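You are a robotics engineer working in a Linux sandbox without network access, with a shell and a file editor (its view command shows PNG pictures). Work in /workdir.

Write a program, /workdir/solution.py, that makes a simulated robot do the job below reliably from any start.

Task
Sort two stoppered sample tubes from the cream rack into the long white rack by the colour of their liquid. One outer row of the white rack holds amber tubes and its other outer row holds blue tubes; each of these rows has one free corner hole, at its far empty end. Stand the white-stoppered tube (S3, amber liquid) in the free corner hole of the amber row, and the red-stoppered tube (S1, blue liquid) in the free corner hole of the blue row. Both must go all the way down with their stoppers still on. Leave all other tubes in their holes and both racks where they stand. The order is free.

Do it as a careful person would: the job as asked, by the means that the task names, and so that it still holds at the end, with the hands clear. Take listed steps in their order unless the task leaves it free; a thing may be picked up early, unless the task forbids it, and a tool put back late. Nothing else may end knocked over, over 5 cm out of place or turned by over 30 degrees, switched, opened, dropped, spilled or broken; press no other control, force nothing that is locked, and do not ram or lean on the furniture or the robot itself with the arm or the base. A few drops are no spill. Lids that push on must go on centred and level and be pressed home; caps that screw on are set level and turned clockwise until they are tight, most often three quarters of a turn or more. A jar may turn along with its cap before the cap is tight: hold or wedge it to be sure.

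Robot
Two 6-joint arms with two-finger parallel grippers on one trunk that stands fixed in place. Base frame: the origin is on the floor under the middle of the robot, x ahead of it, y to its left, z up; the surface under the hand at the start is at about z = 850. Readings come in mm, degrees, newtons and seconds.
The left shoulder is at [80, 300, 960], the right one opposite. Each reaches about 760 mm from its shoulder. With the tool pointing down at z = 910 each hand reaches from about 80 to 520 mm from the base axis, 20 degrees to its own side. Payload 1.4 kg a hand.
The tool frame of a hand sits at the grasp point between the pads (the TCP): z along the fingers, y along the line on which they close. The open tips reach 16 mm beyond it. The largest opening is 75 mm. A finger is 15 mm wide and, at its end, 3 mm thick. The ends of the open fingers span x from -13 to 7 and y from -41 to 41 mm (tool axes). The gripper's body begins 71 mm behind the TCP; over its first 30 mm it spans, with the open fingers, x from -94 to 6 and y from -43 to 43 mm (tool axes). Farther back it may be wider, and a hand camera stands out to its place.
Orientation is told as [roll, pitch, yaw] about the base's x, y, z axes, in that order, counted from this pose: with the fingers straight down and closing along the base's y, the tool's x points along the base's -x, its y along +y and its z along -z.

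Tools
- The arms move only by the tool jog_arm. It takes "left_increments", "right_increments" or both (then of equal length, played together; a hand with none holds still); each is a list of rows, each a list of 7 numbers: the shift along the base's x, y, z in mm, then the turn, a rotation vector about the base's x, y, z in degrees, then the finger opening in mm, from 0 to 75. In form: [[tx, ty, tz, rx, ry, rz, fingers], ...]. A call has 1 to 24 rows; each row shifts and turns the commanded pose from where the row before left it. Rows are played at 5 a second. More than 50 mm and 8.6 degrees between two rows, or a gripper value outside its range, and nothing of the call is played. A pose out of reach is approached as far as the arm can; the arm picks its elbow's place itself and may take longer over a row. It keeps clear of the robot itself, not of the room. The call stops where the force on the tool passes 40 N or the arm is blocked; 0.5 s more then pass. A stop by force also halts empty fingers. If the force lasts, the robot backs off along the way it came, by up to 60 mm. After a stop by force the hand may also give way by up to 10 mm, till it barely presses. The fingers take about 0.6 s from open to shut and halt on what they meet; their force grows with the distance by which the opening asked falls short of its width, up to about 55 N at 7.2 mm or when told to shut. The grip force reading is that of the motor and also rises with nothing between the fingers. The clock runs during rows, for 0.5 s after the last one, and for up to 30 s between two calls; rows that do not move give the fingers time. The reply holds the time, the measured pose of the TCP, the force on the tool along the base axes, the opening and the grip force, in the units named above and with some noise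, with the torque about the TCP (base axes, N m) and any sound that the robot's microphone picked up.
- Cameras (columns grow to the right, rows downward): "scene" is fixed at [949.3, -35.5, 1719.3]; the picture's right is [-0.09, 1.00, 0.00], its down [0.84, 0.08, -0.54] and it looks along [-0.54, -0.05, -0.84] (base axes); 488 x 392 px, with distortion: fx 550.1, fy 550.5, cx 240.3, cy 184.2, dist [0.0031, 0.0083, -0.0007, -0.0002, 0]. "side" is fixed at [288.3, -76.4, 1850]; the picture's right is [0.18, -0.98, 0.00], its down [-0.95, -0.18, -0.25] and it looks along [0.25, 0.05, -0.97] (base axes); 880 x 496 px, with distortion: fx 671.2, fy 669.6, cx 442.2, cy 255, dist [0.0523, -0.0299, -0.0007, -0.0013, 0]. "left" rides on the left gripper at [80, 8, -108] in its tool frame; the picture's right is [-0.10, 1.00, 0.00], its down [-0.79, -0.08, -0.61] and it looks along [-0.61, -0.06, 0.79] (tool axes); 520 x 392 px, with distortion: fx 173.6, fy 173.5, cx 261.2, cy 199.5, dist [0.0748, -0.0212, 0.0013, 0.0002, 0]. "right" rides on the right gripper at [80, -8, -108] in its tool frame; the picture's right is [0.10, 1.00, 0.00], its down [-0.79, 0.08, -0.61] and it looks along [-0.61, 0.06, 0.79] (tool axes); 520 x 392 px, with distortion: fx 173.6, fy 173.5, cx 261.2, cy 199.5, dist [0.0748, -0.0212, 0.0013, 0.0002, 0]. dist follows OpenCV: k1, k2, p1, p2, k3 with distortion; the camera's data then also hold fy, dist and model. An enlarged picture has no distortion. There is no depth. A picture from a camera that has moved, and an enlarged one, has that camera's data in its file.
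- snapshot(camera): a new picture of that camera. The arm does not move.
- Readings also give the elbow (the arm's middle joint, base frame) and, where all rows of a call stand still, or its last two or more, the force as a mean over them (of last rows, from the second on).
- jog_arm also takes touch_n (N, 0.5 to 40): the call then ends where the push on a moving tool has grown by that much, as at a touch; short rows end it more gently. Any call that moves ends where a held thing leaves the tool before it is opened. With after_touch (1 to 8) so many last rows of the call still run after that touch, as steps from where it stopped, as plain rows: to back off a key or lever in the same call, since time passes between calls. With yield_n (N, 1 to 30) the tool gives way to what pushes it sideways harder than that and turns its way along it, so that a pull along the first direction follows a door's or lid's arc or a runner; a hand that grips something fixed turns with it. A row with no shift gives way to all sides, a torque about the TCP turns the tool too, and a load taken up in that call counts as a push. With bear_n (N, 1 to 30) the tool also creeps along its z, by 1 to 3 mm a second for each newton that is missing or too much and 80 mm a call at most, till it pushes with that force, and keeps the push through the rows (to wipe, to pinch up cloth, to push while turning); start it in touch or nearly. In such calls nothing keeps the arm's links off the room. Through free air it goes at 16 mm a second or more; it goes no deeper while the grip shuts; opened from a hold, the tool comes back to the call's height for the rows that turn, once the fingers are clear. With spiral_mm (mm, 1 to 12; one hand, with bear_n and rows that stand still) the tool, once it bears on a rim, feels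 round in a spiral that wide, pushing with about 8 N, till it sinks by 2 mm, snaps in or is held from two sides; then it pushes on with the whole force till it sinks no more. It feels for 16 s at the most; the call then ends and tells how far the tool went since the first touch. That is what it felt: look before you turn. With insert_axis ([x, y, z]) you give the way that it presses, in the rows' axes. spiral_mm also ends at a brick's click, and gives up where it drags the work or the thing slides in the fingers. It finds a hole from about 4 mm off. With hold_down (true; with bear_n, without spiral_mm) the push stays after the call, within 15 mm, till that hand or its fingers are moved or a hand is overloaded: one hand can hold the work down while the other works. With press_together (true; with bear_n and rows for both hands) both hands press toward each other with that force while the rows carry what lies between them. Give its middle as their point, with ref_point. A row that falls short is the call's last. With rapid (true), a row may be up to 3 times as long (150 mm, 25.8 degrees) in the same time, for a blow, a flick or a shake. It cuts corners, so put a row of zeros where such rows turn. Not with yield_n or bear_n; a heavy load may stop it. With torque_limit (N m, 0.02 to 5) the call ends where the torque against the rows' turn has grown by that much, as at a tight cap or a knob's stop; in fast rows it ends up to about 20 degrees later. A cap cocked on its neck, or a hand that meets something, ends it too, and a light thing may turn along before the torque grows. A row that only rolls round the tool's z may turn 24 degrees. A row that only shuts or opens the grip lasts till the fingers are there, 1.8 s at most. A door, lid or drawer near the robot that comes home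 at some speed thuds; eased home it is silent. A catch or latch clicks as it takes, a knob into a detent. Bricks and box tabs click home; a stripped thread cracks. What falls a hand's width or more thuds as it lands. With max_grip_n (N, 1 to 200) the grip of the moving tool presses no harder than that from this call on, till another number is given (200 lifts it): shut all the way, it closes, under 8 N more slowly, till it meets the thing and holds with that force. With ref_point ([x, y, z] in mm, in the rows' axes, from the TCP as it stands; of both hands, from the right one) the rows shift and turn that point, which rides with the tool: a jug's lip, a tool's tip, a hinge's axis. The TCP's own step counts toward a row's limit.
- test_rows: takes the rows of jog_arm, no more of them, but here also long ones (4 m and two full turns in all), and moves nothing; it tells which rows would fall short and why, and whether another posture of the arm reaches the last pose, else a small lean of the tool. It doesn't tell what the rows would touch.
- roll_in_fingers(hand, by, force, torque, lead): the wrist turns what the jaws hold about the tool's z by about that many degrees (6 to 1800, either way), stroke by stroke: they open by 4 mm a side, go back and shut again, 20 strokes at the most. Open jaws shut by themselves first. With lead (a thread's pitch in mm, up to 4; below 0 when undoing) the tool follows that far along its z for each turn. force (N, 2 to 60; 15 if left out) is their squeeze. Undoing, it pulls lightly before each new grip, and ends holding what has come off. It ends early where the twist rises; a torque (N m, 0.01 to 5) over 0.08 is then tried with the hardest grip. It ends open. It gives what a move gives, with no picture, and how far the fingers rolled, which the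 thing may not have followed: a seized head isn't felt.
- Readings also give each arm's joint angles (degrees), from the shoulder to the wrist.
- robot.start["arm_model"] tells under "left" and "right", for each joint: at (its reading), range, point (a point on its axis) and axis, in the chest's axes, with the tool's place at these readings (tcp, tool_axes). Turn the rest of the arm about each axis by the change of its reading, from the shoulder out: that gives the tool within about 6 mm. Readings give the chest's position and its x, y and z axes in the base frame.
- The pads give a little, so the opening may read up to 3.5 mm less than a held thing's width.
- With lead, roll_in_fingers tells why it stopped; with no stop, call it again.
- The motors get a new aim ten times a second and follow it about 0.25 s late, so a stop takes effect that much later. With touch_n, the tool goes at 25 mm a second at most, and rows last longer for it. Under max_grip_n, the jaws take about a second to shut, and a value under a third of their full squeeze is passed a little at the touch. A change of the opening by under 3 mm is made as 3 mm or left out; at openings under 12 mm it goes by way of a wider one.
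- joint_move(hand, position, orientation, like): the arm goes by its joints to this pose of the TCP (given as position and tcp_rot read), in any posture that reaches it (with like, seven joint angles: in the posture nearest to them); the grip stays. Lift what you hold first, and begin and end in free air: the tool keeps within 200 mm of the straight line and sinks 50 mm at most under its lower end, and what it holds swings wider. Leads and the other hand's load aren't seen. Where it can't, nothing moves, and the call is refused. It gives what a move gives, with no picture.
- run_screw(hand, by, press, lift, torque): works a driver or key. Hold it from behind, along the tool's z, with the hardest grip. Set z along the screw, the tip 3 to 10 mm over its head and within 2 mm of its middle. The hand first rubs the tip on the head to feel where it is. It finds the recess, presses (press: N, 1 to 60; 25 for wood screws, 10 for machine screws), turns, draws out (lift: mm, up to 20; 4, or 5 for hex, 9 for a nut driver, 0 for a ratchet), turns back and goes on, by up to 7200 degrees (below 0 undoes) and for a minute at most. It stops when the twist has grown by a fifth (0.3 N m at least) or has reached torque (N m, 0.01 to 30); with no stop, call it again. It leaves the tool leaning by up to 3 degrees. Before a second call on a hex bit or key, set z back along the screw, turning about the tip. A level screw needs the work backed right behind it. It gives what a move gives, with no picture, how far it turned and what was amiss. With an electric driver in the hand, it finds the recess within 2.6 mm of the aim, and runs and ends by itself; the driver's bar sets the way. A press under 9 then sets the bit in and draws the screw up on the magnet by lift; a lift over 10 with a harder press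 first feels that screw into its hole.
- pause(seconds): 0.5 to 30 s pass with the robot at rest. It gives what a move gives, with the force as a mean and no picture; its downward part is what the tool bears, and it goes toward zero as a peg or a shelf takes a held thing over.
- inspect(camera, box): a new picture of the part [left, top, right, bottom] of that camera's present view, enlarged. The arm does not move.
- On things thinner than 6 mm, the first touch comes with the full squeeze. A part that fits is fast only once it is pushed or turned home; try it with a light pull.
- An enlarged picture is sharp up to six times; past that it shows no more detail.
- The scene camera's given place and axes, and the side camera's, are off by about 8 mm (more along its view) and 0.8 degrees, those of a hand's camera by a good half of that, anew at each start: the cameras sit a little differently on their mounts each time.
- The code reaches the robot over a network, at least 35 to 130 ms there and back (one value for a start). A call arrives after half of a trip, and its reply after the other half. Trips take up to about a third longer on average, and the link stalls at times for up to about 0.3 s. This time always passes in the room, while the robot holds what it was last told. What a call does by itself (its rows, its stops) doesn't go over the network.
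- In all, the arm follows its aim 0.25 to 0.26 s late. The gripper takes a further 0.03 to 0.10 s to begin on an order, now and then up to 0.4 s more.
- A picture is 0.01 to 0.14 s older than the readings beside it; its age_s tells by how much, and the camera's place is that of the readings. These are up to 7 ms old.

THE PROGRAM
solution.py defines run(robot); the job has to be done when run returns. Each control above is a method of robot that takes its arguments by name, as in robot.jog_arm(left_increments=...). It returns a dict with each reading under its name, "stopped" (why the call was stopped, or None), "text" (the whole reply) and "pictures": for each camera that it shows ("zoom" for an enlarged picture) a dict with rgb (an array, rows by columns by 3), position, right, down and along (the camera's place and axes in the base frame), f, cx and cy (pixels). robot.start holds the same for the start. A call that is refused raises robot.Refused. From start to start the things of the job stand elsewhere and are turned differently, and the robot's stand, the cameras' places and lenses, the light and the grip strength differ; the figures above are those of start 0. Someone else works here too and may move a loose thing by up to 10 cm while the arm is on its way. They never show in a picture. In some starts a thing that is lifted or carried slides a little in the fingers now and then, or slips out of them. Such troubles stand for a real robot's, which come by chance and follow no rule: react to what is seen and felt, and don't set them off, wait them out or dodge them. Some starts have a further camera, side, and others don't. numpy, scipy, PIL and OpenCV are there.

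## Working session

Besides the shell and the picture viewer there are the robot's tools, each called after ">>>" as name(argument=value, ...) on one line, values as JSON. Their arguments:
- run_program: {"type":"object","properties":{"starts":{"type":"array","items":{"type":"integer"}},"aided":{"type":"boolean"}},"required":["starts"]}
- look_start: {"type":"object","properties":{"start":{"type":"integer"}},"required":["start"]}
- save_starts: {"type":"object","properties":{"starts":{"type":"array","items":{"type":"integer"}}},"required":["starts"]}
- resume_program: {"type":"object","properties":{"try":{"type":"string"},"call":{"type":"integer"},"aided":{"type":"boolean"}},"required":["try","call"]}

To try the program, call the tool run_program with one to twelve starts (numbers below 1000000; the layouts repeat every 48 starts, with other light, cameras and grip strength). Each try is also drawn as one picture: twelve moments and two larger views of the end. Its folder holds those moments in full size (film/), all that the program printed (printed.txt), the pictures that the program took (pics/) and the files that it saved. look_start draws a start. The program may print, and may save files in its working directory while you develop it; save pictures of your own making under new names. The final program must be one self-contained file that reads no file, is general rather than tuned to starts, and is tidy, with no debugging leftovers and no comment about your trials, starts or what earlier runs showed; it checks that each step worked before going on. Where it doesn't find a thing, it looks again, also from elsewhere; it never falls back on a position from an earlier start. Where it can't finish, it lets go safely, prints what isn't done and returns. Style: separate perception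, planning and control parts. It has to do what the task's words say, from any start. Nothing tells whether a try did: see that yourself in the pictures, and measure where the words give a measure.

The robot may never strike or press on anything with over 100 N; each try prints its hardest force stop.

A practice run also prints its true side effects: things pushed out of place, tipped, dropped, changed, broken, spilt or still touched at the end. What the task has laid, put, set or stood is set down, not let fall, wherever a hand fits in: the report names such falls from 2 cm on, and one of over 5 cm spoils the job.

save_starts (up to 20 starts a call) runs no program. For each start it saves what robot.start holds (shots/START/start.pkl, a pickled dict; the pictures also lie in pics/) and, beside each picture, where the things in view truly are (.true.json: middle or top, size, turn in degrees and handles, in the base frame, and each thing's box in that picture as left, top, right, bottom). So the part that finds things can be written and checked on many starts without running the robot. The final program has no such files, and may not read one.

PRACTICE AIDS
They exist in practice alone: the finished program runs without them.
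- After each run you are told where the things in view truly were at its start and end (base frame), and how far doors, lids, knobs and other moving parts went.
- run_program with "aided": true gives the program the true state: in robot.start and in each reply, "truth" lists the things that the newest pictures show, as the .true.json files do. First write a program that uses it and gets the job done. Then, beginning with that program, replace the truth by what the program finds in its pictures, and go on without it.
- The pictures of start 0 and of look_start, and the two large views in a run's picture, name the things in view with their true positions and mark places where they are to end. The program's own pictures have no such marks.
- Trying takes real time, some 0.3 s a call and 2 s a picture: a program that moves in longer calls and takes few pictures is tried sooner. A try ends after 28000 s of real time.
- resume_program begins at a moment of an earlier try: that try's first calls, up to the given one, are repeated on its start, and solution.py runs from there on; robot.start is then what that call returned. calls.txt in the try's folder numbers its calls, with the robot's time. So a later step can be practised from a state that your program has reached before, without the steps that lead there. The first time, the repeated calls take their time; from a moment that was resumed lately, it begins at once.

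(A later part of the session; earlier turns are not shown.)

```bash
cd /workdir; cat src/h_skills.py src/i_job.py
```

```text
def pick(hand, plan, slot, colour):
    """Takes a tube by its glass, just under the stopper."""
    def goal(height):
        bottom = slot_point(hand.places, slot, slot.rack.seat + height)
        return grip_pose(hand.chain, bottom, plan.pitch, plan.pick_turn)

    def settle(height, sideways, upward, gain):
        for _ in range(8):
            error = difference(goal(height), hand.tool())[:3]
            if np.hypot(*error[:2]) < sideways and abs(error[2]) < upward:
                return
            hand.steer(gain * error)
            hand.locate(slot.rack)
        if np.linalg.norm(error) > 2 * np.hypot(sideways, upward):
            raise Trouble("the hand doesn't come to rest at the tube")

    hand.opening = 44.0
    hand.go(hand.as_read(goal(72)))
    hand.locate(slot.rack)
    hand.approach(goal(52))
    hand.locate(slot.rack)
    settle(48, 3.0, 8.0, 0.9)
    hand.opening = PICK_OPENING
    for height in (32, 16, 6):
        hand.approach(goal(height))
        hand.locate(slot.rack)
    for lower in (0, 4):
        settle(-lower, 1.4, 1.8, 0.75)
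        hand.grip(FIRM_GRIP)
        if GLASS_WIDTHS[0] < hand.width < GLASS_WIDTHS[1]:
            break
        hand.set_opening(PICK_OPENING)
        hand.locate(slot.rack)
    else:
        raise Trouble("the fingers don't close on the glass")
    hand.track(slot.rack)
    hand.colour = colour
    hand.held = inverse(hand.tool()) @ frame(None, slot_point(hand.places, slot, slot.rack.seat))


def misalignment(hand, slot):
    """The held tube's point at a rack's plates, that point's offset from the hole's axis, and the tube's lean."""
    tube = hand.tube_in(slot.rack)
    middle = slot.rack.top if tube[2, 3] > slot.rack.guide + 12 else slot.rack.guide
    point = max(middle - tube[2, 3], LEDGE) * UP
    return point, apply(tube, point)[:2] - slot.hole, np.cross(UP, tube[:3, 2])


def beyond(error, slack):
    """What is left of an error that is worth correcting."""
    return error * np.clip(np.linalg.norm(error) / slack - 0.5, 0, 1)


def follow_axis(hand, slot, rise, aim=(0, 0), gain=1.0, pace=CREEP_PACE, free_lead=None):
    """One slow step of the held tube along a hole's axis, which also takes out a part of its misalignment.

    The command's lead is kept near free_lead, the one it had in free air, so that the tube can't drag the rack.
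    """
    point, offset, lean = misalignment(hand, slot)
    to_base, axes = hand.places[slot.rack][:3, :3], hand.outward_axes()
    shift = axes.T @ to_base @ np.r_[0.7 * gain * beyond(aim - offset, 0.4), rise]
    if free_lead is not None and gain:
        room = free_lead[:2] - hand.lead()[:2]
        shift[:2] = np.clip(shift[:2], room - SIDE_PUSH, room + SIDE_PUSH)
    spin = -0.5 * gain * to_base @ beyond(lean, 0.004)
    hand.creep(axes @ shift, spin, apply(hand.tool() @ hand.held, point), pace)
    if not hand.holding():
        raise Trouble("the tube has left the fingers")
    hand.track(slot.rack)


def draw_out(hand, slot, step, pace):
    """Eases the held tube up along a hole's axis till it is clear of the hole."""
    for _ in range(30):
        if hand.tube_in(slot.rack)[2, 3] > slot.rack.top + 4:
            return
        follow_axis(hand, slot, step, pace=pace)
    raise Trouble("the tube doesn't come out of its hole")


def align(hand, plan, slot):
    """Brings the held tube upright over a hole, by way of a pose from which the camera sees more of the rack."""
    def goal(height):
        return carry_pose(hand.chain, slot_point(hand.places, slot, slot.rack.top + height), hand.held, plan.place_turn)

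    high = goal(58)
    back = unit(high[:3, 2] * (-1, -1, 0))
    hand.go(hand.as_read(nudge(np.r_[55 * back, np.radians(12) * np.cross(back, UP)], high[:3, 3]) @ high))
    hand.locate(slot.rack)
    hand.approach(goal(48))
    hand.approach(goal(27))
    hand.locate(slot.rack)


def hover(hand, watcher, slot):
    """Eases the held tube down to a hole's mouth; returns the lead that the command needs on that way."""
    leads = []
    for height in (16, 7, 2):
        hand.cross_check(watcher, slot.rack)
        for _ in range(10):
            gap = hand.tube_in(slot.rack)[2, 3] - slot.rack.top - height
            if gap < 1.5:
                break
            off = np.linalg.norm(misalignment(hand, slot)[1])
            follow_axis(hand, slot, -0.5 if gap + height < 9 and off > 2 else -min(0.5 * gap + 1, 4))
            leads.append(hand.lead())
    return np.mean(leads[-4:] or [hand.lead()], 0)


def lower(hand, watcher, plan, slot):
    """Eases the held tube down a hole as far as the hand fits; False if it sticks on the way."""
    rack, centre = slot.rack, HoleCentre()
    free_lead = hover(hand, watcher, slot)
    end = rack.seat + release_height(hand.chain, hand.camera_y, hand.places, slot, hand.held, plan.place_turn)
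    lag = waited = catches = 0      # how far the command has gone on without the tube; steps spent on centring it
    for _ in range(100):
        height, offset = hand.tube_in(rack)[2, 3], misalignment(hand, slot)[1]
        if height < end + 1.5:
            return True
        gap = min((gap for gap in height + LEDGE - np.array([rack.top, rack.guide]) if gap > -1.2), default=np.inf)
        if height < rack.top - LEDGE - 1.2 and lag < 1.5:
            centre.note(offset, 0, WALL_PLAY)
        if lag > (3.5 if gap < 1.2 else 9):
            if gap > 1.2 or catches == 8:
                break
            centre.note(resting, WALL_PLAY, BOTTOM_PLAY)
            rise, waited, catches = lag + 3, 0, catches + 1
        elif gap < 4 and lag < 1.5 and waited < 6 and np.linalg.norm(centre.aim() - offset) > 0.55:
            rise, waited = -0.3, waited + 1
        else:
            rise, waited = -min(np.clip(gap / 2.5, 2, 4), 0.5 * (height - end) + 0.8), waited * (gap < 4)
        follow_axis(hand, slot, rise, centre.aim(), gain=float(lag < 1.5), free_lead=free_lead)
        sunk = height - hand.tube_in(rack)[2, 3]
        if lag < 1.5:
            resting = misalignment(hand, slot)[1]
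        lag = 0 if sunk > 0.7 else lag - rise
    follow_axis(hand, slot, max(lag, 0) + 3, gain=0.0)
    return False


def place(hand, watcher, plan, slot):
    """Stands the held tube in a slot and backs away."""
    hand.measure_tube(afresh=True)
    align(hand, plan, slot)
    for _ in range(3):
        if lower(hand, watcher, plan, slot):
            break
        draw_out(hand, slot, 6.0, CREEP_PACE)
        follow_axis(hand, slot, 22.0, pace=3.0)
    else:
        raise Trouble("the tube sticks in its hole")
    hand.set_opening(RELEASE_OPENING)
    hand.colour = hand.held = None
    hand.rise(45.0)


# ----------------------------------------------------------------------------- the job

NAMES = {BLUE: "S1 (blue, red stopper)", AMBER: "S3 (amber, white stopper)"}
ATTEMPTS = 5


class Job:
    def __init__(self, robot):
        self.robot = robot
        self.hands = [Hand(robot, side) for side in ("left", "right")]
        self.cream, self.white = cream_rack(), white_rack()
        self.rows_read = False
        self.sources = {}   # the cream rack's hole of each sample
        self.plan = None    # for the sample that was picked last
        self.done = set()

    def goal(self, colour):
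        return Slot(self.white, self.white.goals[colour])

    def nearest_hand(self, rack, point=(0, 0)):
        return min(self.hands, key=lambda hand: np.linalg.norm(apply(hand.places[rack], (*point, 0)) - hand.chain.base))

    def other_hand(self, hand):
        return self.hands[hand is self.hands[0]]

    def park(self, hand):
        yaw = 40.0 if hand.side == "left" else -10.0
        hand.travel(frame(tool_rotation(65, yaw), hand.chain.base + turn(np.radians(yaw) * UP) @ (420, 0, TRAVEL_Z + 10)))

    def get_ready(self):
        """Lifts the hands off the table and finds how their cameras sit."""
        for hand in self.hands:
            hand.go(frame(None, 30 * UP) @ hand.command, frame(tool_rotation(25, 0), hand.command[:3, 3] + 140 * UP))
            for pitch, yaw in ((80, 0), (92, 0), (80, 15), (80, -15), (65, 0)):
                hand.go(frame(tool_rotation(pitch, yaw), hand.chain.base + (470, 0, TRAVEL_Z + 10)))
                if hand.calibrate():
                    break

    def survey(self):
        """Finds both racks with the fixed cameras."""
        for hand in self.hands:
            self.park(hand)
        cameras = [name for name in ("side", "scene") if name in self.robot.start["pictures"]]
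        for rack, models in ((self.cream, [self.cream]), (self.white, [white_rack(), white_rack(mirrored=True)])):
            place = find_rack(self.robot, cameras, models)
            if place is None:
                raise Trouble(f"the {rack.name} rack isn't seen")
            for hand in self.hands:
                hand.places[rack] = same_way_round(place, hand.places.get(rack, place))

    def read_rows(self):
        """Sees from near by which row of the white rack holds which colour, and at which end."""
        hand = self.nearest_hand(self.white)
        place = hand.places[self.white]
        hand.travel(look_pose(hand.chain, apply(place, 80 * UP), 300.0, 33.0))
        models = [white_rack(), white_rack(mirrored=True)]
        _, rack, pose = best_model(hand.snapshot(), models, inverse(hand.camera()) @ place, 0.2)
        score, rack, pose = best_model(hand.zoom(apply(pose, rack.corners)), models, pose, 0.02)
        if score < GOOD_FIT:
            raise Trouble("the white rack's rows aren't made out")
        hand.note(rack, pose)
        self.other_hand(hand).places[rack] = same_way_round(place, hand.places[rack])
        for each in self.hands:
            del each.places[self.white]
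        self.white, self.rows_read = rack, True
        self.park(hand)

    def find_samples(self):
        """Sees from two sides what stands in the cream rack."""
        hand = self.nearest_hand(self.cream)
        self.park(self.other_hand(hand))
        tubes, samples = read_rack([hand.look_at(Slot(self.cream, (0, 0)), aside) for aside in (14, -14)], self.cream)
        self.cream.tubes = {hole: self.cream.seat + TUBE_LENGTH + STOPPER_HEIGHT * (hole in samples.values())
                            for hole in tubes}
        self.sources = {colour: Slot(self.cream, hole) for colour, hole in samples.items()}

    def fetch(self, colour):
        """Takes a sample out of the cream rack, with the hand that suits it; returns that hand."""
        source, target = self.sources[colour], self.goal(colour)
        plans = [plan_transfer(hand, hand.places, source, target) for hand in self.hands]
        plan = min(filter(None, plans), key=lambda plan: plan.cost, default=None)
        if plan is None:
            raise Trouble("neither hand reaches both holes")
        hand = plan.hand
        self.park(self.other_hand(hand))
        hand.look_at(source)
        self.plan = plan_transfer(hand, hand.places, source, target) or plan
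        pick(hand, self.plan, source, colour)
        del source.rack.tubes[source.hole]
        draw_out(hand, source, 11.0, 2.5)
        return hand

    def deliver(self, hand, slot):
        """Stands the held sample in a slot while the other hand watches."""
        hand.look_at(slot)
        self.other_hand(hand).watch(slot)
        place(hand, self.other_hand(hand), self.plan, slot)

    def is_home(self, hand, colour):
        """Whether a sample is seen all the way down in its hole, with its stopper on."""
        goal = self.goal(colour)
        for aside in (0, 15):
            hand.look_at(goal, aside)
            tube = hand.find_standing(goal, colour)
            if tube is not None and abs(tube[2, 3] - goal.rack.seat) < 2.5:
                goal.rack.tubes[goal.hole] = goal.rack.seat + TUBE_LENGTH + STOPPER_HEIGHT
                return True
        return False

    def finish(self, hand):
        """Delivers the sample that a hand holds, and checks on it."""
        colour = hand.colour
        self.deliver(hand, self.goal(colour))
        if not self.is_home(hand, colour):
            raise Trouble(f"{NAMES[colour]} isn't seen all the way down in its hole")
        self.done.add(colour)

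    def work(self):
        """Looks at how things stand, and does what is left to do."""
        self.survey()
        if not self.rows_read:
            self.read_rows()
        for hand in self.hands:
            if hand.holding():
                self.finish(hand)
        self.find_samples()
        for colour in NAMES:
            if colour in self.done:
                continue
            goal = self.goal(colour)
            if colour in self.sources:
                self.finish(self.fetch(colour))
            elif self.is_home(self.nearest_hand(goal.rack, goal.hole), colour):
                self.done.add(colour)
        if len(self.done) < len(NAMES):
            raise Trouble("a sample isn't seen in either rack")

    def back_off(self):
        """Takes both hands up out of the racks after something went wrong."""
        for hand in self.hands:
            if hand.opening == 0 and not hand.holding():
                hand.colour = hand.held = None
                hand.set_opening(RELEASE_OPENING)
            if hand.pose[2, 3] < TABLE_Z + 200:
                hand.rise(TABLE_Z + 210 - hand.pose[2, 3])

    def run(self):
        self.get_ready()
        for _ in range(ATTEMPTS):
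            try:
                self.work()
                break
            except (Trouble, self.robot.Refused) as trouble:
                print(trouble)
                self.back_off()
        for hand in self.hands:
            self.park(hand)
        for colour, name in NAMES.items():
            print(name, "is in its hole" if colour in self.done else "is NOT in its hole")


def run(robot):
    Job(robot).run()
```

```bash
cd /workdir; cat src/a_geometry.py src/b_models.py src/d_kinematics.py src/e_planner.py
```

```text
"""Moves two stoppered tubes from the cream rack to their corner holes in the white rack.

Parts: geometry, object models, perception, planning, control, and the job itself.
Lengths are in mm; angles are in radians unless a name or a comment says degrees.
"""
import itertools
from collections import namedtuple

import cv2
import numpy as np
from scipy import fft, ndimage, optimize
from scipy.spatial.transform import Rotation

# ----------------------------------------------------------------------------- geometry

UP = np.array([0.0, 0.0, 1.0])
TOOL_DOWN = np.diag([-1.0, 1.0, -1.0])


def unit(v):
    v = np.asarray(v, float)
    return v / np.maximum(np.linalg.norm(v, axis=-1, keepdims=True), 1e-12)


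def turn(vector):
    """Rotation matrix of a rotation vector."""
    return cv2.Rodrigues(np.asarray(vector, float).reshape(3, 1))[0]


def turn_vector(matrix):
    return Rotation.from_matrix(matrix).as_rotvec()


def turn_onto(a, b):
    """The smallest rotation that takes direction a to direction b."""
    axis = np.cross(a, b)
    return turn(unit(axis) * np.arctan2(np.linalg.norm(axis), np.dot(a, b)))


def frame(rotation=None, origin=(0, 0, 0)):
    """A 4 x 4 pose."""
    pose = np.eye(4)
    if rotation is not None:
        u, _, vt = np.linalg.svd(rotation)
        pose[:3, :3] = u @ vt
    pose[:3, 3] = origin
    return pose


def inverse(pose):
    return frame(pose[:3, :3].T, -pose[:3, :3].T @ pose[:3, 3])


def apply(pose, points):
    return np.asarray(points, float) @ pose[:3, :3].T + pose[:3, 3]


def nudge(step, centre=(0, 0, 0)):
    """The motion that turns by step[3:] about centre and shifts by step[:3]."""
    pose = np.eye(4)
    pose[:3, :3] = turn(step[3:])
    pose[:3, 3] = centre - pose[:3, :3] @ centre + step[:3]
    return pose


def difference(a, b):
    """Shift and rotation vector that take pose b to pose a."""
    return np.r_[a[:3, 3] - b[:3, 3], turn_vector(a[:3, :3] @ b[:3, :3].T)]


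def tool_rotation(pitch, yaw, roll=0.0):
    """Tool axes for angles in degrees; pitch 0 points down and pitch 90 ahead."""
    return Rotation.from_euler("xyz", [roll, -pitch, yaw], degrees=True).as_matrix() @ TOOL_DOWN


# ----------------------------------------------------------------------------- object models

TABLE_Z = 850.0
TUBE_RADIUS, TUBE_LENGTH = 6.0, 100.0
STOPPER_RADIUS, STOPPER_HEIGHT = 7.0, 11.0
LEDGE = 5.6     # over its round bottom a tube's wall begins with a step, which can catch on a hole's rim
WALL_PLAY, BOTTOM_PLAY = 0.9, 1.45      # how far off a hole's middle the wall, and the bottom, can be in it
FILL_HEIGHT = 80.0      # of the open tubes, which are clear above it
FINGER_EDGE, FINGER_REACH = 7.0, 16.0       # a fingertip's corner, along the tool's x and z
BLUE, AMBER, RED = range(3)


def line_samples(a, b, spacing=4.0):
    """Points on a straight edge, each followed by the edge's direction."""
    a, b = np.array(a, float), np.array(b, float)
    count = max(2, round(np.linalg.norm(b - a) / spacing))
    points = a + np.outer((np.arange(count) + 0.5) / count, b - a)
    return np.c_[points, np.tile(unit(b - a), (count, 1))]


def ring_samples(x, y, z, radius, count=12):
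    """Points on a level circle, each followed by its tangent."""
    angle = (np.arange(count) + 0.5) * 2 * np.pi / count
    cos, sin, zero = np.cos(angle), np.sin(angle), np.zeros(count)
    return np.c_[x + radius * cos, y + radius * sin, zero + z, -sin, cos, zero]


class Rack:
    """A rack in its own frame: origin on the table under its middle, y along its rows."""

    def __init__(self, name, rows, columns, pitch, hole_radius, plates, shelves, half_width, ends, guide, seat):
        self.name, self.pitch = name, np.array(pitch)
        self.top, self.guide, self.seat = plates[0][1], guide, seat     # where a tube's bottom meets each plate
        grid = np.stack(np.meshgrid(np.arange(rows) - (rows - 1) / 2,
                                    np.arange(columns) - (columns - 1) / 2, indexing="ij"), -1)
        self.holes = grid * self.pitch
        inner, outer, end_width, end_height = ends
        self.size = np.array([end_width, outer, end_height])
        self.boxes, rims, outline = [], [], []
        for low, high in plates:
            rims += [ring_samples(x, y, high, hole_radius) for x, y in self.holes.reshape(-1, 2)]
        for low, high in plates + shelves:
            self.boxes.append(((-half_width, -inner, low), (half_width, inner, high)))
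            for x, z in itertools.product((-half_width, half_width), (low, high)):
                outline.append(line_samples((x, 2 - inner, z), (x, inner - 2, z)))
        for side in (-1, 1):
            near, far = sorted((side * inner, side * outer))
            self.boxes.append(((-end_width, near, 0), (end_width, far, end_height)))
            for y in (near, far):
                outline.append(line_samples((3 - end_width, y, end_height), (end_width - 3, y, end_height)))
                outline += [line_samples((x, y, 4), (x, y, end_height - 3)) for x in (-end_width, end_width)]
            outline.append(line_samples((3 - end_width, side * inner, self.top),
                                        (end_width - 3, side * inner, self.top)))
        self.edges = np.vstack(rims + outline)
        self.is_rim = np.arange(len(self.edges)) < sum(map(len, rims))
        self.corners = np.array(list(itertools.product(*zip(self.size * (-1, -1, 0), self.size))))
        self.blocks = [((0, 0), (end_width, inner), self.top)]      # (middle, half size, top) of its solid parts
        self.blocks += [((0, side * (inner + outer) / 2), (end_width, (outer - inner) / 2), end_height)
                        for side in (-1, 1)]
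        self.tubes = {}     # hole: top of the tube that stands in it
        self.marks = np.zeros((0, 5))   # (x, y, z, colour, weight): where a colour should or shouldn't show

    def hidden(self, points, eye, by_tubes=True):
        """Which points the rack's own parts hide from an eye (all in the rack's frame)."""
        ray = eye - points
        ray[np.abs(ray) < 1e-6] = 1e-6
        hidden = np.zeros(len(points), bool)
        for low, high in self.boxes:
            a, b = (np.add(low, 0.15) - points) / ray, (np.subtract(high, 0.15) - points) / ray
            enter, leave = np.minimum(a, b).max(1), np.maximum(a, b).min(1)
            hidden |= (enter < leave) & (leave > 0)
        for hole, top in self.tubes.items() if by_tubes else []:
            opaque = top if top > self.seat + TUBE_LENGTH else self.seat + FILL_HEIGHT
            hidden |= behind_tube(points, eye, hole, self.seat, opaque, TUBE_RADIUS + 0.4)
        return hidden


def behind_tube(points, eye, axis, low, high, radius):
    """Which points an upright cylinder hides from an eye."""
    ray, offset = eye - points, points[:, :2] - axis
    flat = (ray[:, :2] ** 2).sum(1) + 1e-9
    nearest = -(offset * ray[:, :2]).sum(1) / flat
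    depth = radius ** 2 - ((offset + nearest[:, None] * ray[:, :2]) ** 2).sum(1)
    half = np.sqrt(np.maximum(depth, 0) / flat)
    a, b = (np.array([[low], [high]]) - points[:, 2]) / (ray[:, 2] + 1e-9)
    enter = np.maximum(np.maximum(nearest - half, np.minimum(a, b)), 0)
    return (depth > 0) & (enter < np.minimum(nearest + half, np.maximum(a, b)))


def cream_rack():
    return Rack("cream", 2, 6, (26.0, 26.0), 6.8, plates=[(57.0, 60.0), (22.0, 25.0)], shelves=[(1.4, 4.4)],
                half_width=32.0, ends=(80.5, 84.0, 32.4, 61.7), guide=25.0, seat=5.0)


def white_rack(mirrored=False):
    """The white rack, amber tubes in its +x row; mirrored tells at which end they stand."""
    rack = Rack("white", 4, 15, (21.5, 15.13), 6.7, plates=[(91.5, 103.0), (57.5, 69.1)],
                shelves=[(26.6, 36.2), (3.0, 15.2)], half_width=41.8, ends=(117.7, 124.7, 42.0, 115.0),
                guide=69.1, seat=37.0)
    rack.blocks += [((0, side * 134), (24, 10), 111.0) for side in (-1, 1)]     # a handle, at either end
    marks, rack.goals = [], {}
    for colour, row, count in ((AMBER, rack.holes[-1, ::-1], 8), (BLUE, rack.holes[0], 7)):
        row = row * (1, -1 if mirrored else 1)
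        rack.goals[colour] = tuple(row[-1])
        rack.tubes.update({(x, y): rack.seat + TUBE_LENGTH for x, y in row[:count]})
        for index, (x, y) in enumerate(row[:-1]):
            marks += [(x, y, z, colour, 1 if index < count else -1) for z in (45, 74, 81, 105, 109)]
    rack.marks = np.array(marks, float)
    return rack


def tube_edges(eye):
    """The edges that a stoppered tube shows to an eye, in its own frame: z along it from its bottom."""
    front = unit(eye * (1, 1, 0))
    side = np.cross(UP, front)
    edges = []
    for radius, low, high, spacing in ((5.2, 8, 51, 2.5), (6.0, 6, 71, 5.0), (5.05, 95.5, 98.5, 1.0),
                                       (STOPPER_RADIUS, 101, 110, 1.5)):
        edges += [line_samples(x * side + low * UP, x * side + high * UP, spacing) for x in (-radius, radius)]
    for radius, z in ((5.2, 9.5), (5.2, 52.5), (6.05, 72.0), (6.05, 86.0), (4.1, 92.3), (6.7, 100.3), (6.5, 111.0)):
        ring = ring_samples(0, 0, z, radius, 28)
        far_side = (z > 110 and eye[2] > z) or (90 < z < 95 and eye[2] < z)
        edges.append(ring[ring[:, :3] @ front * (-1 if far_side else 1) > 0.6 * radius])
    down = np.cross(side, unit(eye - TUBE_RADIUS * UP))
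    angle = np.linspace(-1.2, 1.2, 13)[:, None]
    for radius in (TUBE_RADIUS, 5.15):
        edges.append(np.c_[TUBE_RADIUS * UP + radius * (np.cos(angle) * down + np.sin(angle) * side),
                           np.cos(angle) * side - np.sin(angle) * down])
    return np.vstack(edges)


def liquid_marks(eye):
    """Points (x, y, z, weight) where the liquid's colour should, or shouldn't, show to an eye."""
    front = unit(eye * (1, 1, 0))
    side = np.cross(UP, front)
    marks = [(*(x * side + z * UP), weight) for z in range(18, 48, 3)
             for x, weight in ((-7, -1), (-4, 1), (0, 1), (4, 1), (7, -1))]
    marks += [(*(5 * front + x * side + z * UP), weight) for x in (-2, 0, 2)
              for z, weight in ((6, -1), (8, -1), (16, 1), (48, 1), (50, 1), (62, -1))]
    return np.array(marks)


def gripper_points(opening, camera_y):
    """Points (tool frame) on those sides of the gripper that come near things, each with a margin to keep."""
    points = []
    for z, side in itertools.product(np.arange(FINGER_REACH, -72, -4), (-1, 1)):
        thickness = np.interp(-z, (-16, 8, 45, 71), (3, 8, 27, 30))
        points += [(FINGER_EDGE, side * (opening / 2 + y), z, 0) for y in np.linspace(0, thickness, 5)]
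        points += [(x, side * (opening / 2 + thickness), z, 0) for x in np.arange(0, 0.93 * z - 21, -6)[:6]]
    points += [(x, y, z, 2) for x, y in [(7, y) for y in range(-45, 46, 6)] + [(-10, -45), (-10, 45)]
               for z in range(-71, -102, -6)]
    points += [(x, camera_y * x / 85, -120, 9) for x in range(0, 80, 6)]
    points += [(x, camera_y + y, z, 5) for x, y, z in itertools.product((72, 86, 100), (-11, 0, 11), (-107, -120, -133))]
    return np.array(points, float)


# ----------------------------------------------------------------------------- planning

STRAIGHTEST_ELBOW = np.radians(20.0)
GRIP_POINT = np.array([FINGER_EDGE, 0.0, 13.5])     # where a held tube crosses the fingers' lower edge
PICK_OPENING, RELEASE_OPENING = 30.0, 26.0
TRAVEL_Z = TABLE_Z + 265.0      # a hand at this height carries a tube over everything in the racks


class Chain:
    """Kinematics of one arm, from the model that the robot gives."""

    def __init__(self, start, hand):
        model = start["arm_model"][hand]
        chest = frame(np.array(start["chest axes"]).T, start["chest position"])
        self.used = [i for i, (low, high) in enumerate(model["range"]) if high > low]
        self.home = np.radians(model["at"])[self.used]
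        self.limits = np.radians(model["range"])[self.used]
        self.points = apply(chest, model["point"])[self.used]
        self.axes = unit(np.array(model["axis"])[self.used] @ chest[:3, :3].T)
        self.tool = chest @ frame(np.array(model["tool_axes"]).T, model["tcp"])
        self.base = self.points[0] * (1, 1, 0)
        shoulder, elbow, wrist, _, hand_joint = self.points[1:]
        hub = hand_joint + self.axes[5] * ((self.points[4] - hand_joint) @ self.axes[5])
        self.hub = apply(inverse(self.tool), hub)       # where the last two axes meet
        self.link = np.linalg.norm(hub - wrist)
        self.span = np.linalg.norm(elbow - shoulder) + np.linalg.norm(wrist - elbow) - 3.5

    def forward(self, joints):
        """The tool's pose, the Jacobian, and a point on each joint's axis."""
        pose, points, axes = np.eye(4), np.empty((6, 3)), np.empty((6, 3))
        for i, angle in enumerate(joints - self.home):
            points[i], axes[i] = apply(pose, self.points[i]), pose[:3, :3] @ self.axes[i]
            pose = pose @ nudge(np.r_[0, 0, 0, self.axes[i] * angle], self.points[i])
        pose = pose @ self.tool
        return pose, np.r_[np.cross(axes, pose[:3, 3] - points).T, axes.T], points

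    def pose(self, joints):
        return self.forward(joints)[0]

    def solve(self, pose, joints):
        """Joint angles for a pose, from a first guess, and how far (mm) they fall short of it."""
        weights = np.repeat([1.0, 200.0], 3)
        low, high = self.limits.T + [[0.03], [-0.03]]
        low[2] = STRAIGHTEST_ELBOW
        for _ in range(40):
            reached, jacobian, _ = self.forward(joints)
            error = difference(pose, reached) * weights
            if np.abs(error).max() < 0.02:
                break
            jacobian = jacobian * weights[:, None]
            step = np.linalg.solve(jacobian.T @ jacobian + 4 * np.eye(6), jacobian.T @ error)
            moved = np.clip(joints + step * min(1, 0.4 / np.abs(step).max()), low, high)
            if np.abs(moved - joints).max() < 1e-5:
                break
            joints = moved
        return joints, np.linalg.norm(error)

    def spare_reach(self, pose):
        """How much farther the wrist could be from the shoulder than it is in this pose."""
        hub = apply(pose, self.hub)
        outward = unit((hub - self.base) * (1, 1, 0))
        normal = np.cross(UP, outward)
        wrist = hub - self.link * unit(pose[:3, 2] - normal * (pose[:3, 2] @ normal))
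        offset = self.points[1] - self.base
        return self.span - np.linalg.norm(wrist - self.base - np.hypot(*offset[:2]) * outward - offset[2] * UP)

    def within_reach(self, pose, spare=8.0):
        """The pose, drawn toward the arm's upright axis as far as that is needed."""
        inward = unit((self.base - pose[:3, 3]) * (1, 1, 0))
        for _ in range(6):
            pose = frame(None, inward * max(spare - self.spare_reach(pose), 0)) @ pose
        return pose

    def can_take(self, pose):
        """Whether the joints' ranges allow this pose, or the nearest one in reach."""
        guess = np.r_[np.radians(self.bearing(pose[:3, 3])), self.home[1:3], 0.0, self.home[4:]]
        return self.solve(self.within_reach(pose), guess)[1] < 1.0

    def bearing(self, point):
        """Direction (degrees) of a point from the arm's upright axis."""
        return np.degrees(np.arctan2(point[1] - self.base[1], point[0] - self.base[0]))

    def sweep(self, a, b, shift=25.0, swing=5.0):
        """Poses from a (left out) to b, on an arc round the arm's upright axis."""
        spins = [nudge(np.r_[0, 0, 0, np.radians(self.bearing(pose[:3, 3])) * UP], self.base) for pose in (a, b)]
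        near, far = inverse(spins[0]) @ a, inverse(spins[1]) @ b
        whole, local = difference(b, a), difference(far, near)
        spin = turn_vector(spins[1][:3, :3] @ spins[0][:3, :3].T)
        count = int(np.ceil(max(np.linalg.norm(whole[:3]) / shift, np.degrees(np.linalg.norm(whole[3:])) / swing, 1)))
        return [nudge(np.r_[0, 0, 0, spin * t], self.base) @ spins[0] @ nudge(local * t, near[:3, 3]) @ near
                for t in np.arange(1, count + 1) / count]


Slot = namedtuple("Slot", "rack hole")
Plan = namedtuple("Plan", "cost hand pitch pick_turn place_turn")


def slot_point(places, slot, height):
    """The point on a hole's axis at this height over the table."""
    return apply(places[slot.rack], (*slot.hole, height))


def grip_height(pitch):
    """How far over a tube's bottom the fingers take it, so that they hold the glass and not the stopper."""
    sin, cos = np.sin(np.radians(pitch)), np.cos(np.radians(pitch))
    return TUBE_LENGTH - max(24.0 / sin, 16.5 / (sin - cos))


def grip_pose(chain, bottom, pitch, aside):
    """The tool's pose at an upright tube; aside (degrees) turns it out of the arm's plane."""
    rotation = tool_rotation(pitch, chain.bearing(bottom) + aside)
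    return frame(rotation, bottom + grip_height(pitch) * UP - rotation @ GRIP_POINT)


def carry_pose(chain, bottom, held, aside):
    """The tool's pose that holds a tube upright with its bottom there; held is the tube's pose on the tool."""
    pitch = np.degrees(np.arctan2(-held[0, 2], -held[2, 2]))
    rotation = tool_rotation(pitch, chain.bearing(bottom) + aside)
    rotation = turn_onto(rotation @ held[:3, 2], UP) @ rotation
    return frame(rotation, bottom - rotation @ held[:3, 3])


def look_pose(chain, point, distance, dip, aside=0.0):
    """A pose from which the hand's camera looks down at a point; dip and aside are in degrees."""
    yaw = chain.bearing(point) + aside
    sight = tool_rotation(90 - dip, yaw)[:, 2]
    rotation = tool_rotation(78 - dip, yaw)
    return chain.within_reach(frame(rotation, point - distance * sight - rotation @ (80, 0, -108)), 15.0)


def clearance(pose, shape, places, own):
    """The room (mm) that is left round the gripper beyond its margins; own is the slot that it works at."""
    def gap(sideways, upward):
        return np.where((sideways > 0) & (upward > 0), np.hypot(sideways, upward), np.maximum(sideways, upward))

    gaps = []
    for rack, place in places.items():
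        points = apply(inverse(place) @ pose, shape[:, :3])
        gaps.append(points[:, 2] - 4.0)
        for middle, half, top in rack.blocks:
            gaps.append(gap((np.abs(points[:, :2] - middle) - half).max(1), points[:, 2] - top) - 6.5)
        for hole, top in rack.tubes.items():
            if (rack, hole) != own:
                gaps.append(gap(np.hypot(*(points[:, :2] - hole).T) - STOPPER_RADIUS, points[:, 2] - top) - 6.0)
    return (np.min(gaps, 0) - shape[:, 3]).min()


def release_height(chain, camera_y, places, slot, held, aside):
    """How near to its seat a tube can be lowered before the gripper would touch something."""
    shape = gripper_points(RELEASE_OPENING, camera_y)
    seated = carry_pose(chain, slot_point(places, slot, slot.rack.seat), held, aside)
    height = 0.0
    while height < 60 and (room := clearance(frame(None, height * UP) @ seated, shape, places, slot)) < -0.2:
        height += max(-room, 1.0)
    return height


def plan_transfer(hand, places, source, target):
    """The best way for this hand to take a tube from one slot to another, or None."""
    def strain(pose):
        spare = chain.spare_reach(pose)
        return 0.02 * max(30 - spare, 0) ** 2 + (np.inf if spare < -15 else 0)

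    def best_turn(cost_and_pose):
        options = sorted((*cost_and_pose(aside), aside) for aside in range(-24, 25, 8))
        return next(((cost, aside) for cost, _, pose, aside in options if cost < np.inf and chain.can_take(pose)),
                    (np.inf, 0))

    def picking(aside):
        pose = grip_pose(chain, slot_point(places, source, source.rack.seat), pitch, aside)
        room = clearance(pose, shape, places, source)
        cost = strain(frame(None, 55 * UP) @ pose) + 0.3 * max(5 - room, 0) ** 2 + (np.inf if room < -5 else 0)
        return cost + 0.01 * aside ** 2, aside, pose

    def placing(aside):
        pose = carry_pose(chain, slot_point(places, target, target.rack.top + 8), held, aside)
        height = release_height(chain, hand.camera_y, places, target, held, aside) if strain(pose) < np.inf else np.inf
        return strain(pose) + 0.2 * max(height - 10, 0) ** 2 + 0.015 * aside ** 2, aside, pose

    chain, shape, plans = hand.chain, gripper_points(PICK_OPENING, hand.camera_y), []
    for pitch in range(64, 100, 2):
        bottom = slot_point(places, source, source.rack.seat)
        held = inverse(grip_pose(chain, bottom, pitch, 0)) @ frame(None, bottom)
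        pick_cost, pick_turn = best_turn(picking)
        if pick_cost < np.inf:
            place_cost, place_turn = best_turn(placing)
            plans.append(Plan(pick_cost + place_cost + 0.04 * (pitch - 60) ** 2, hand, pitch, pick_turn, place_turn))
    return min((plan for plan in plans if plan.cost < np.inf), key=lambda plan: plan.cost, default=None)
```

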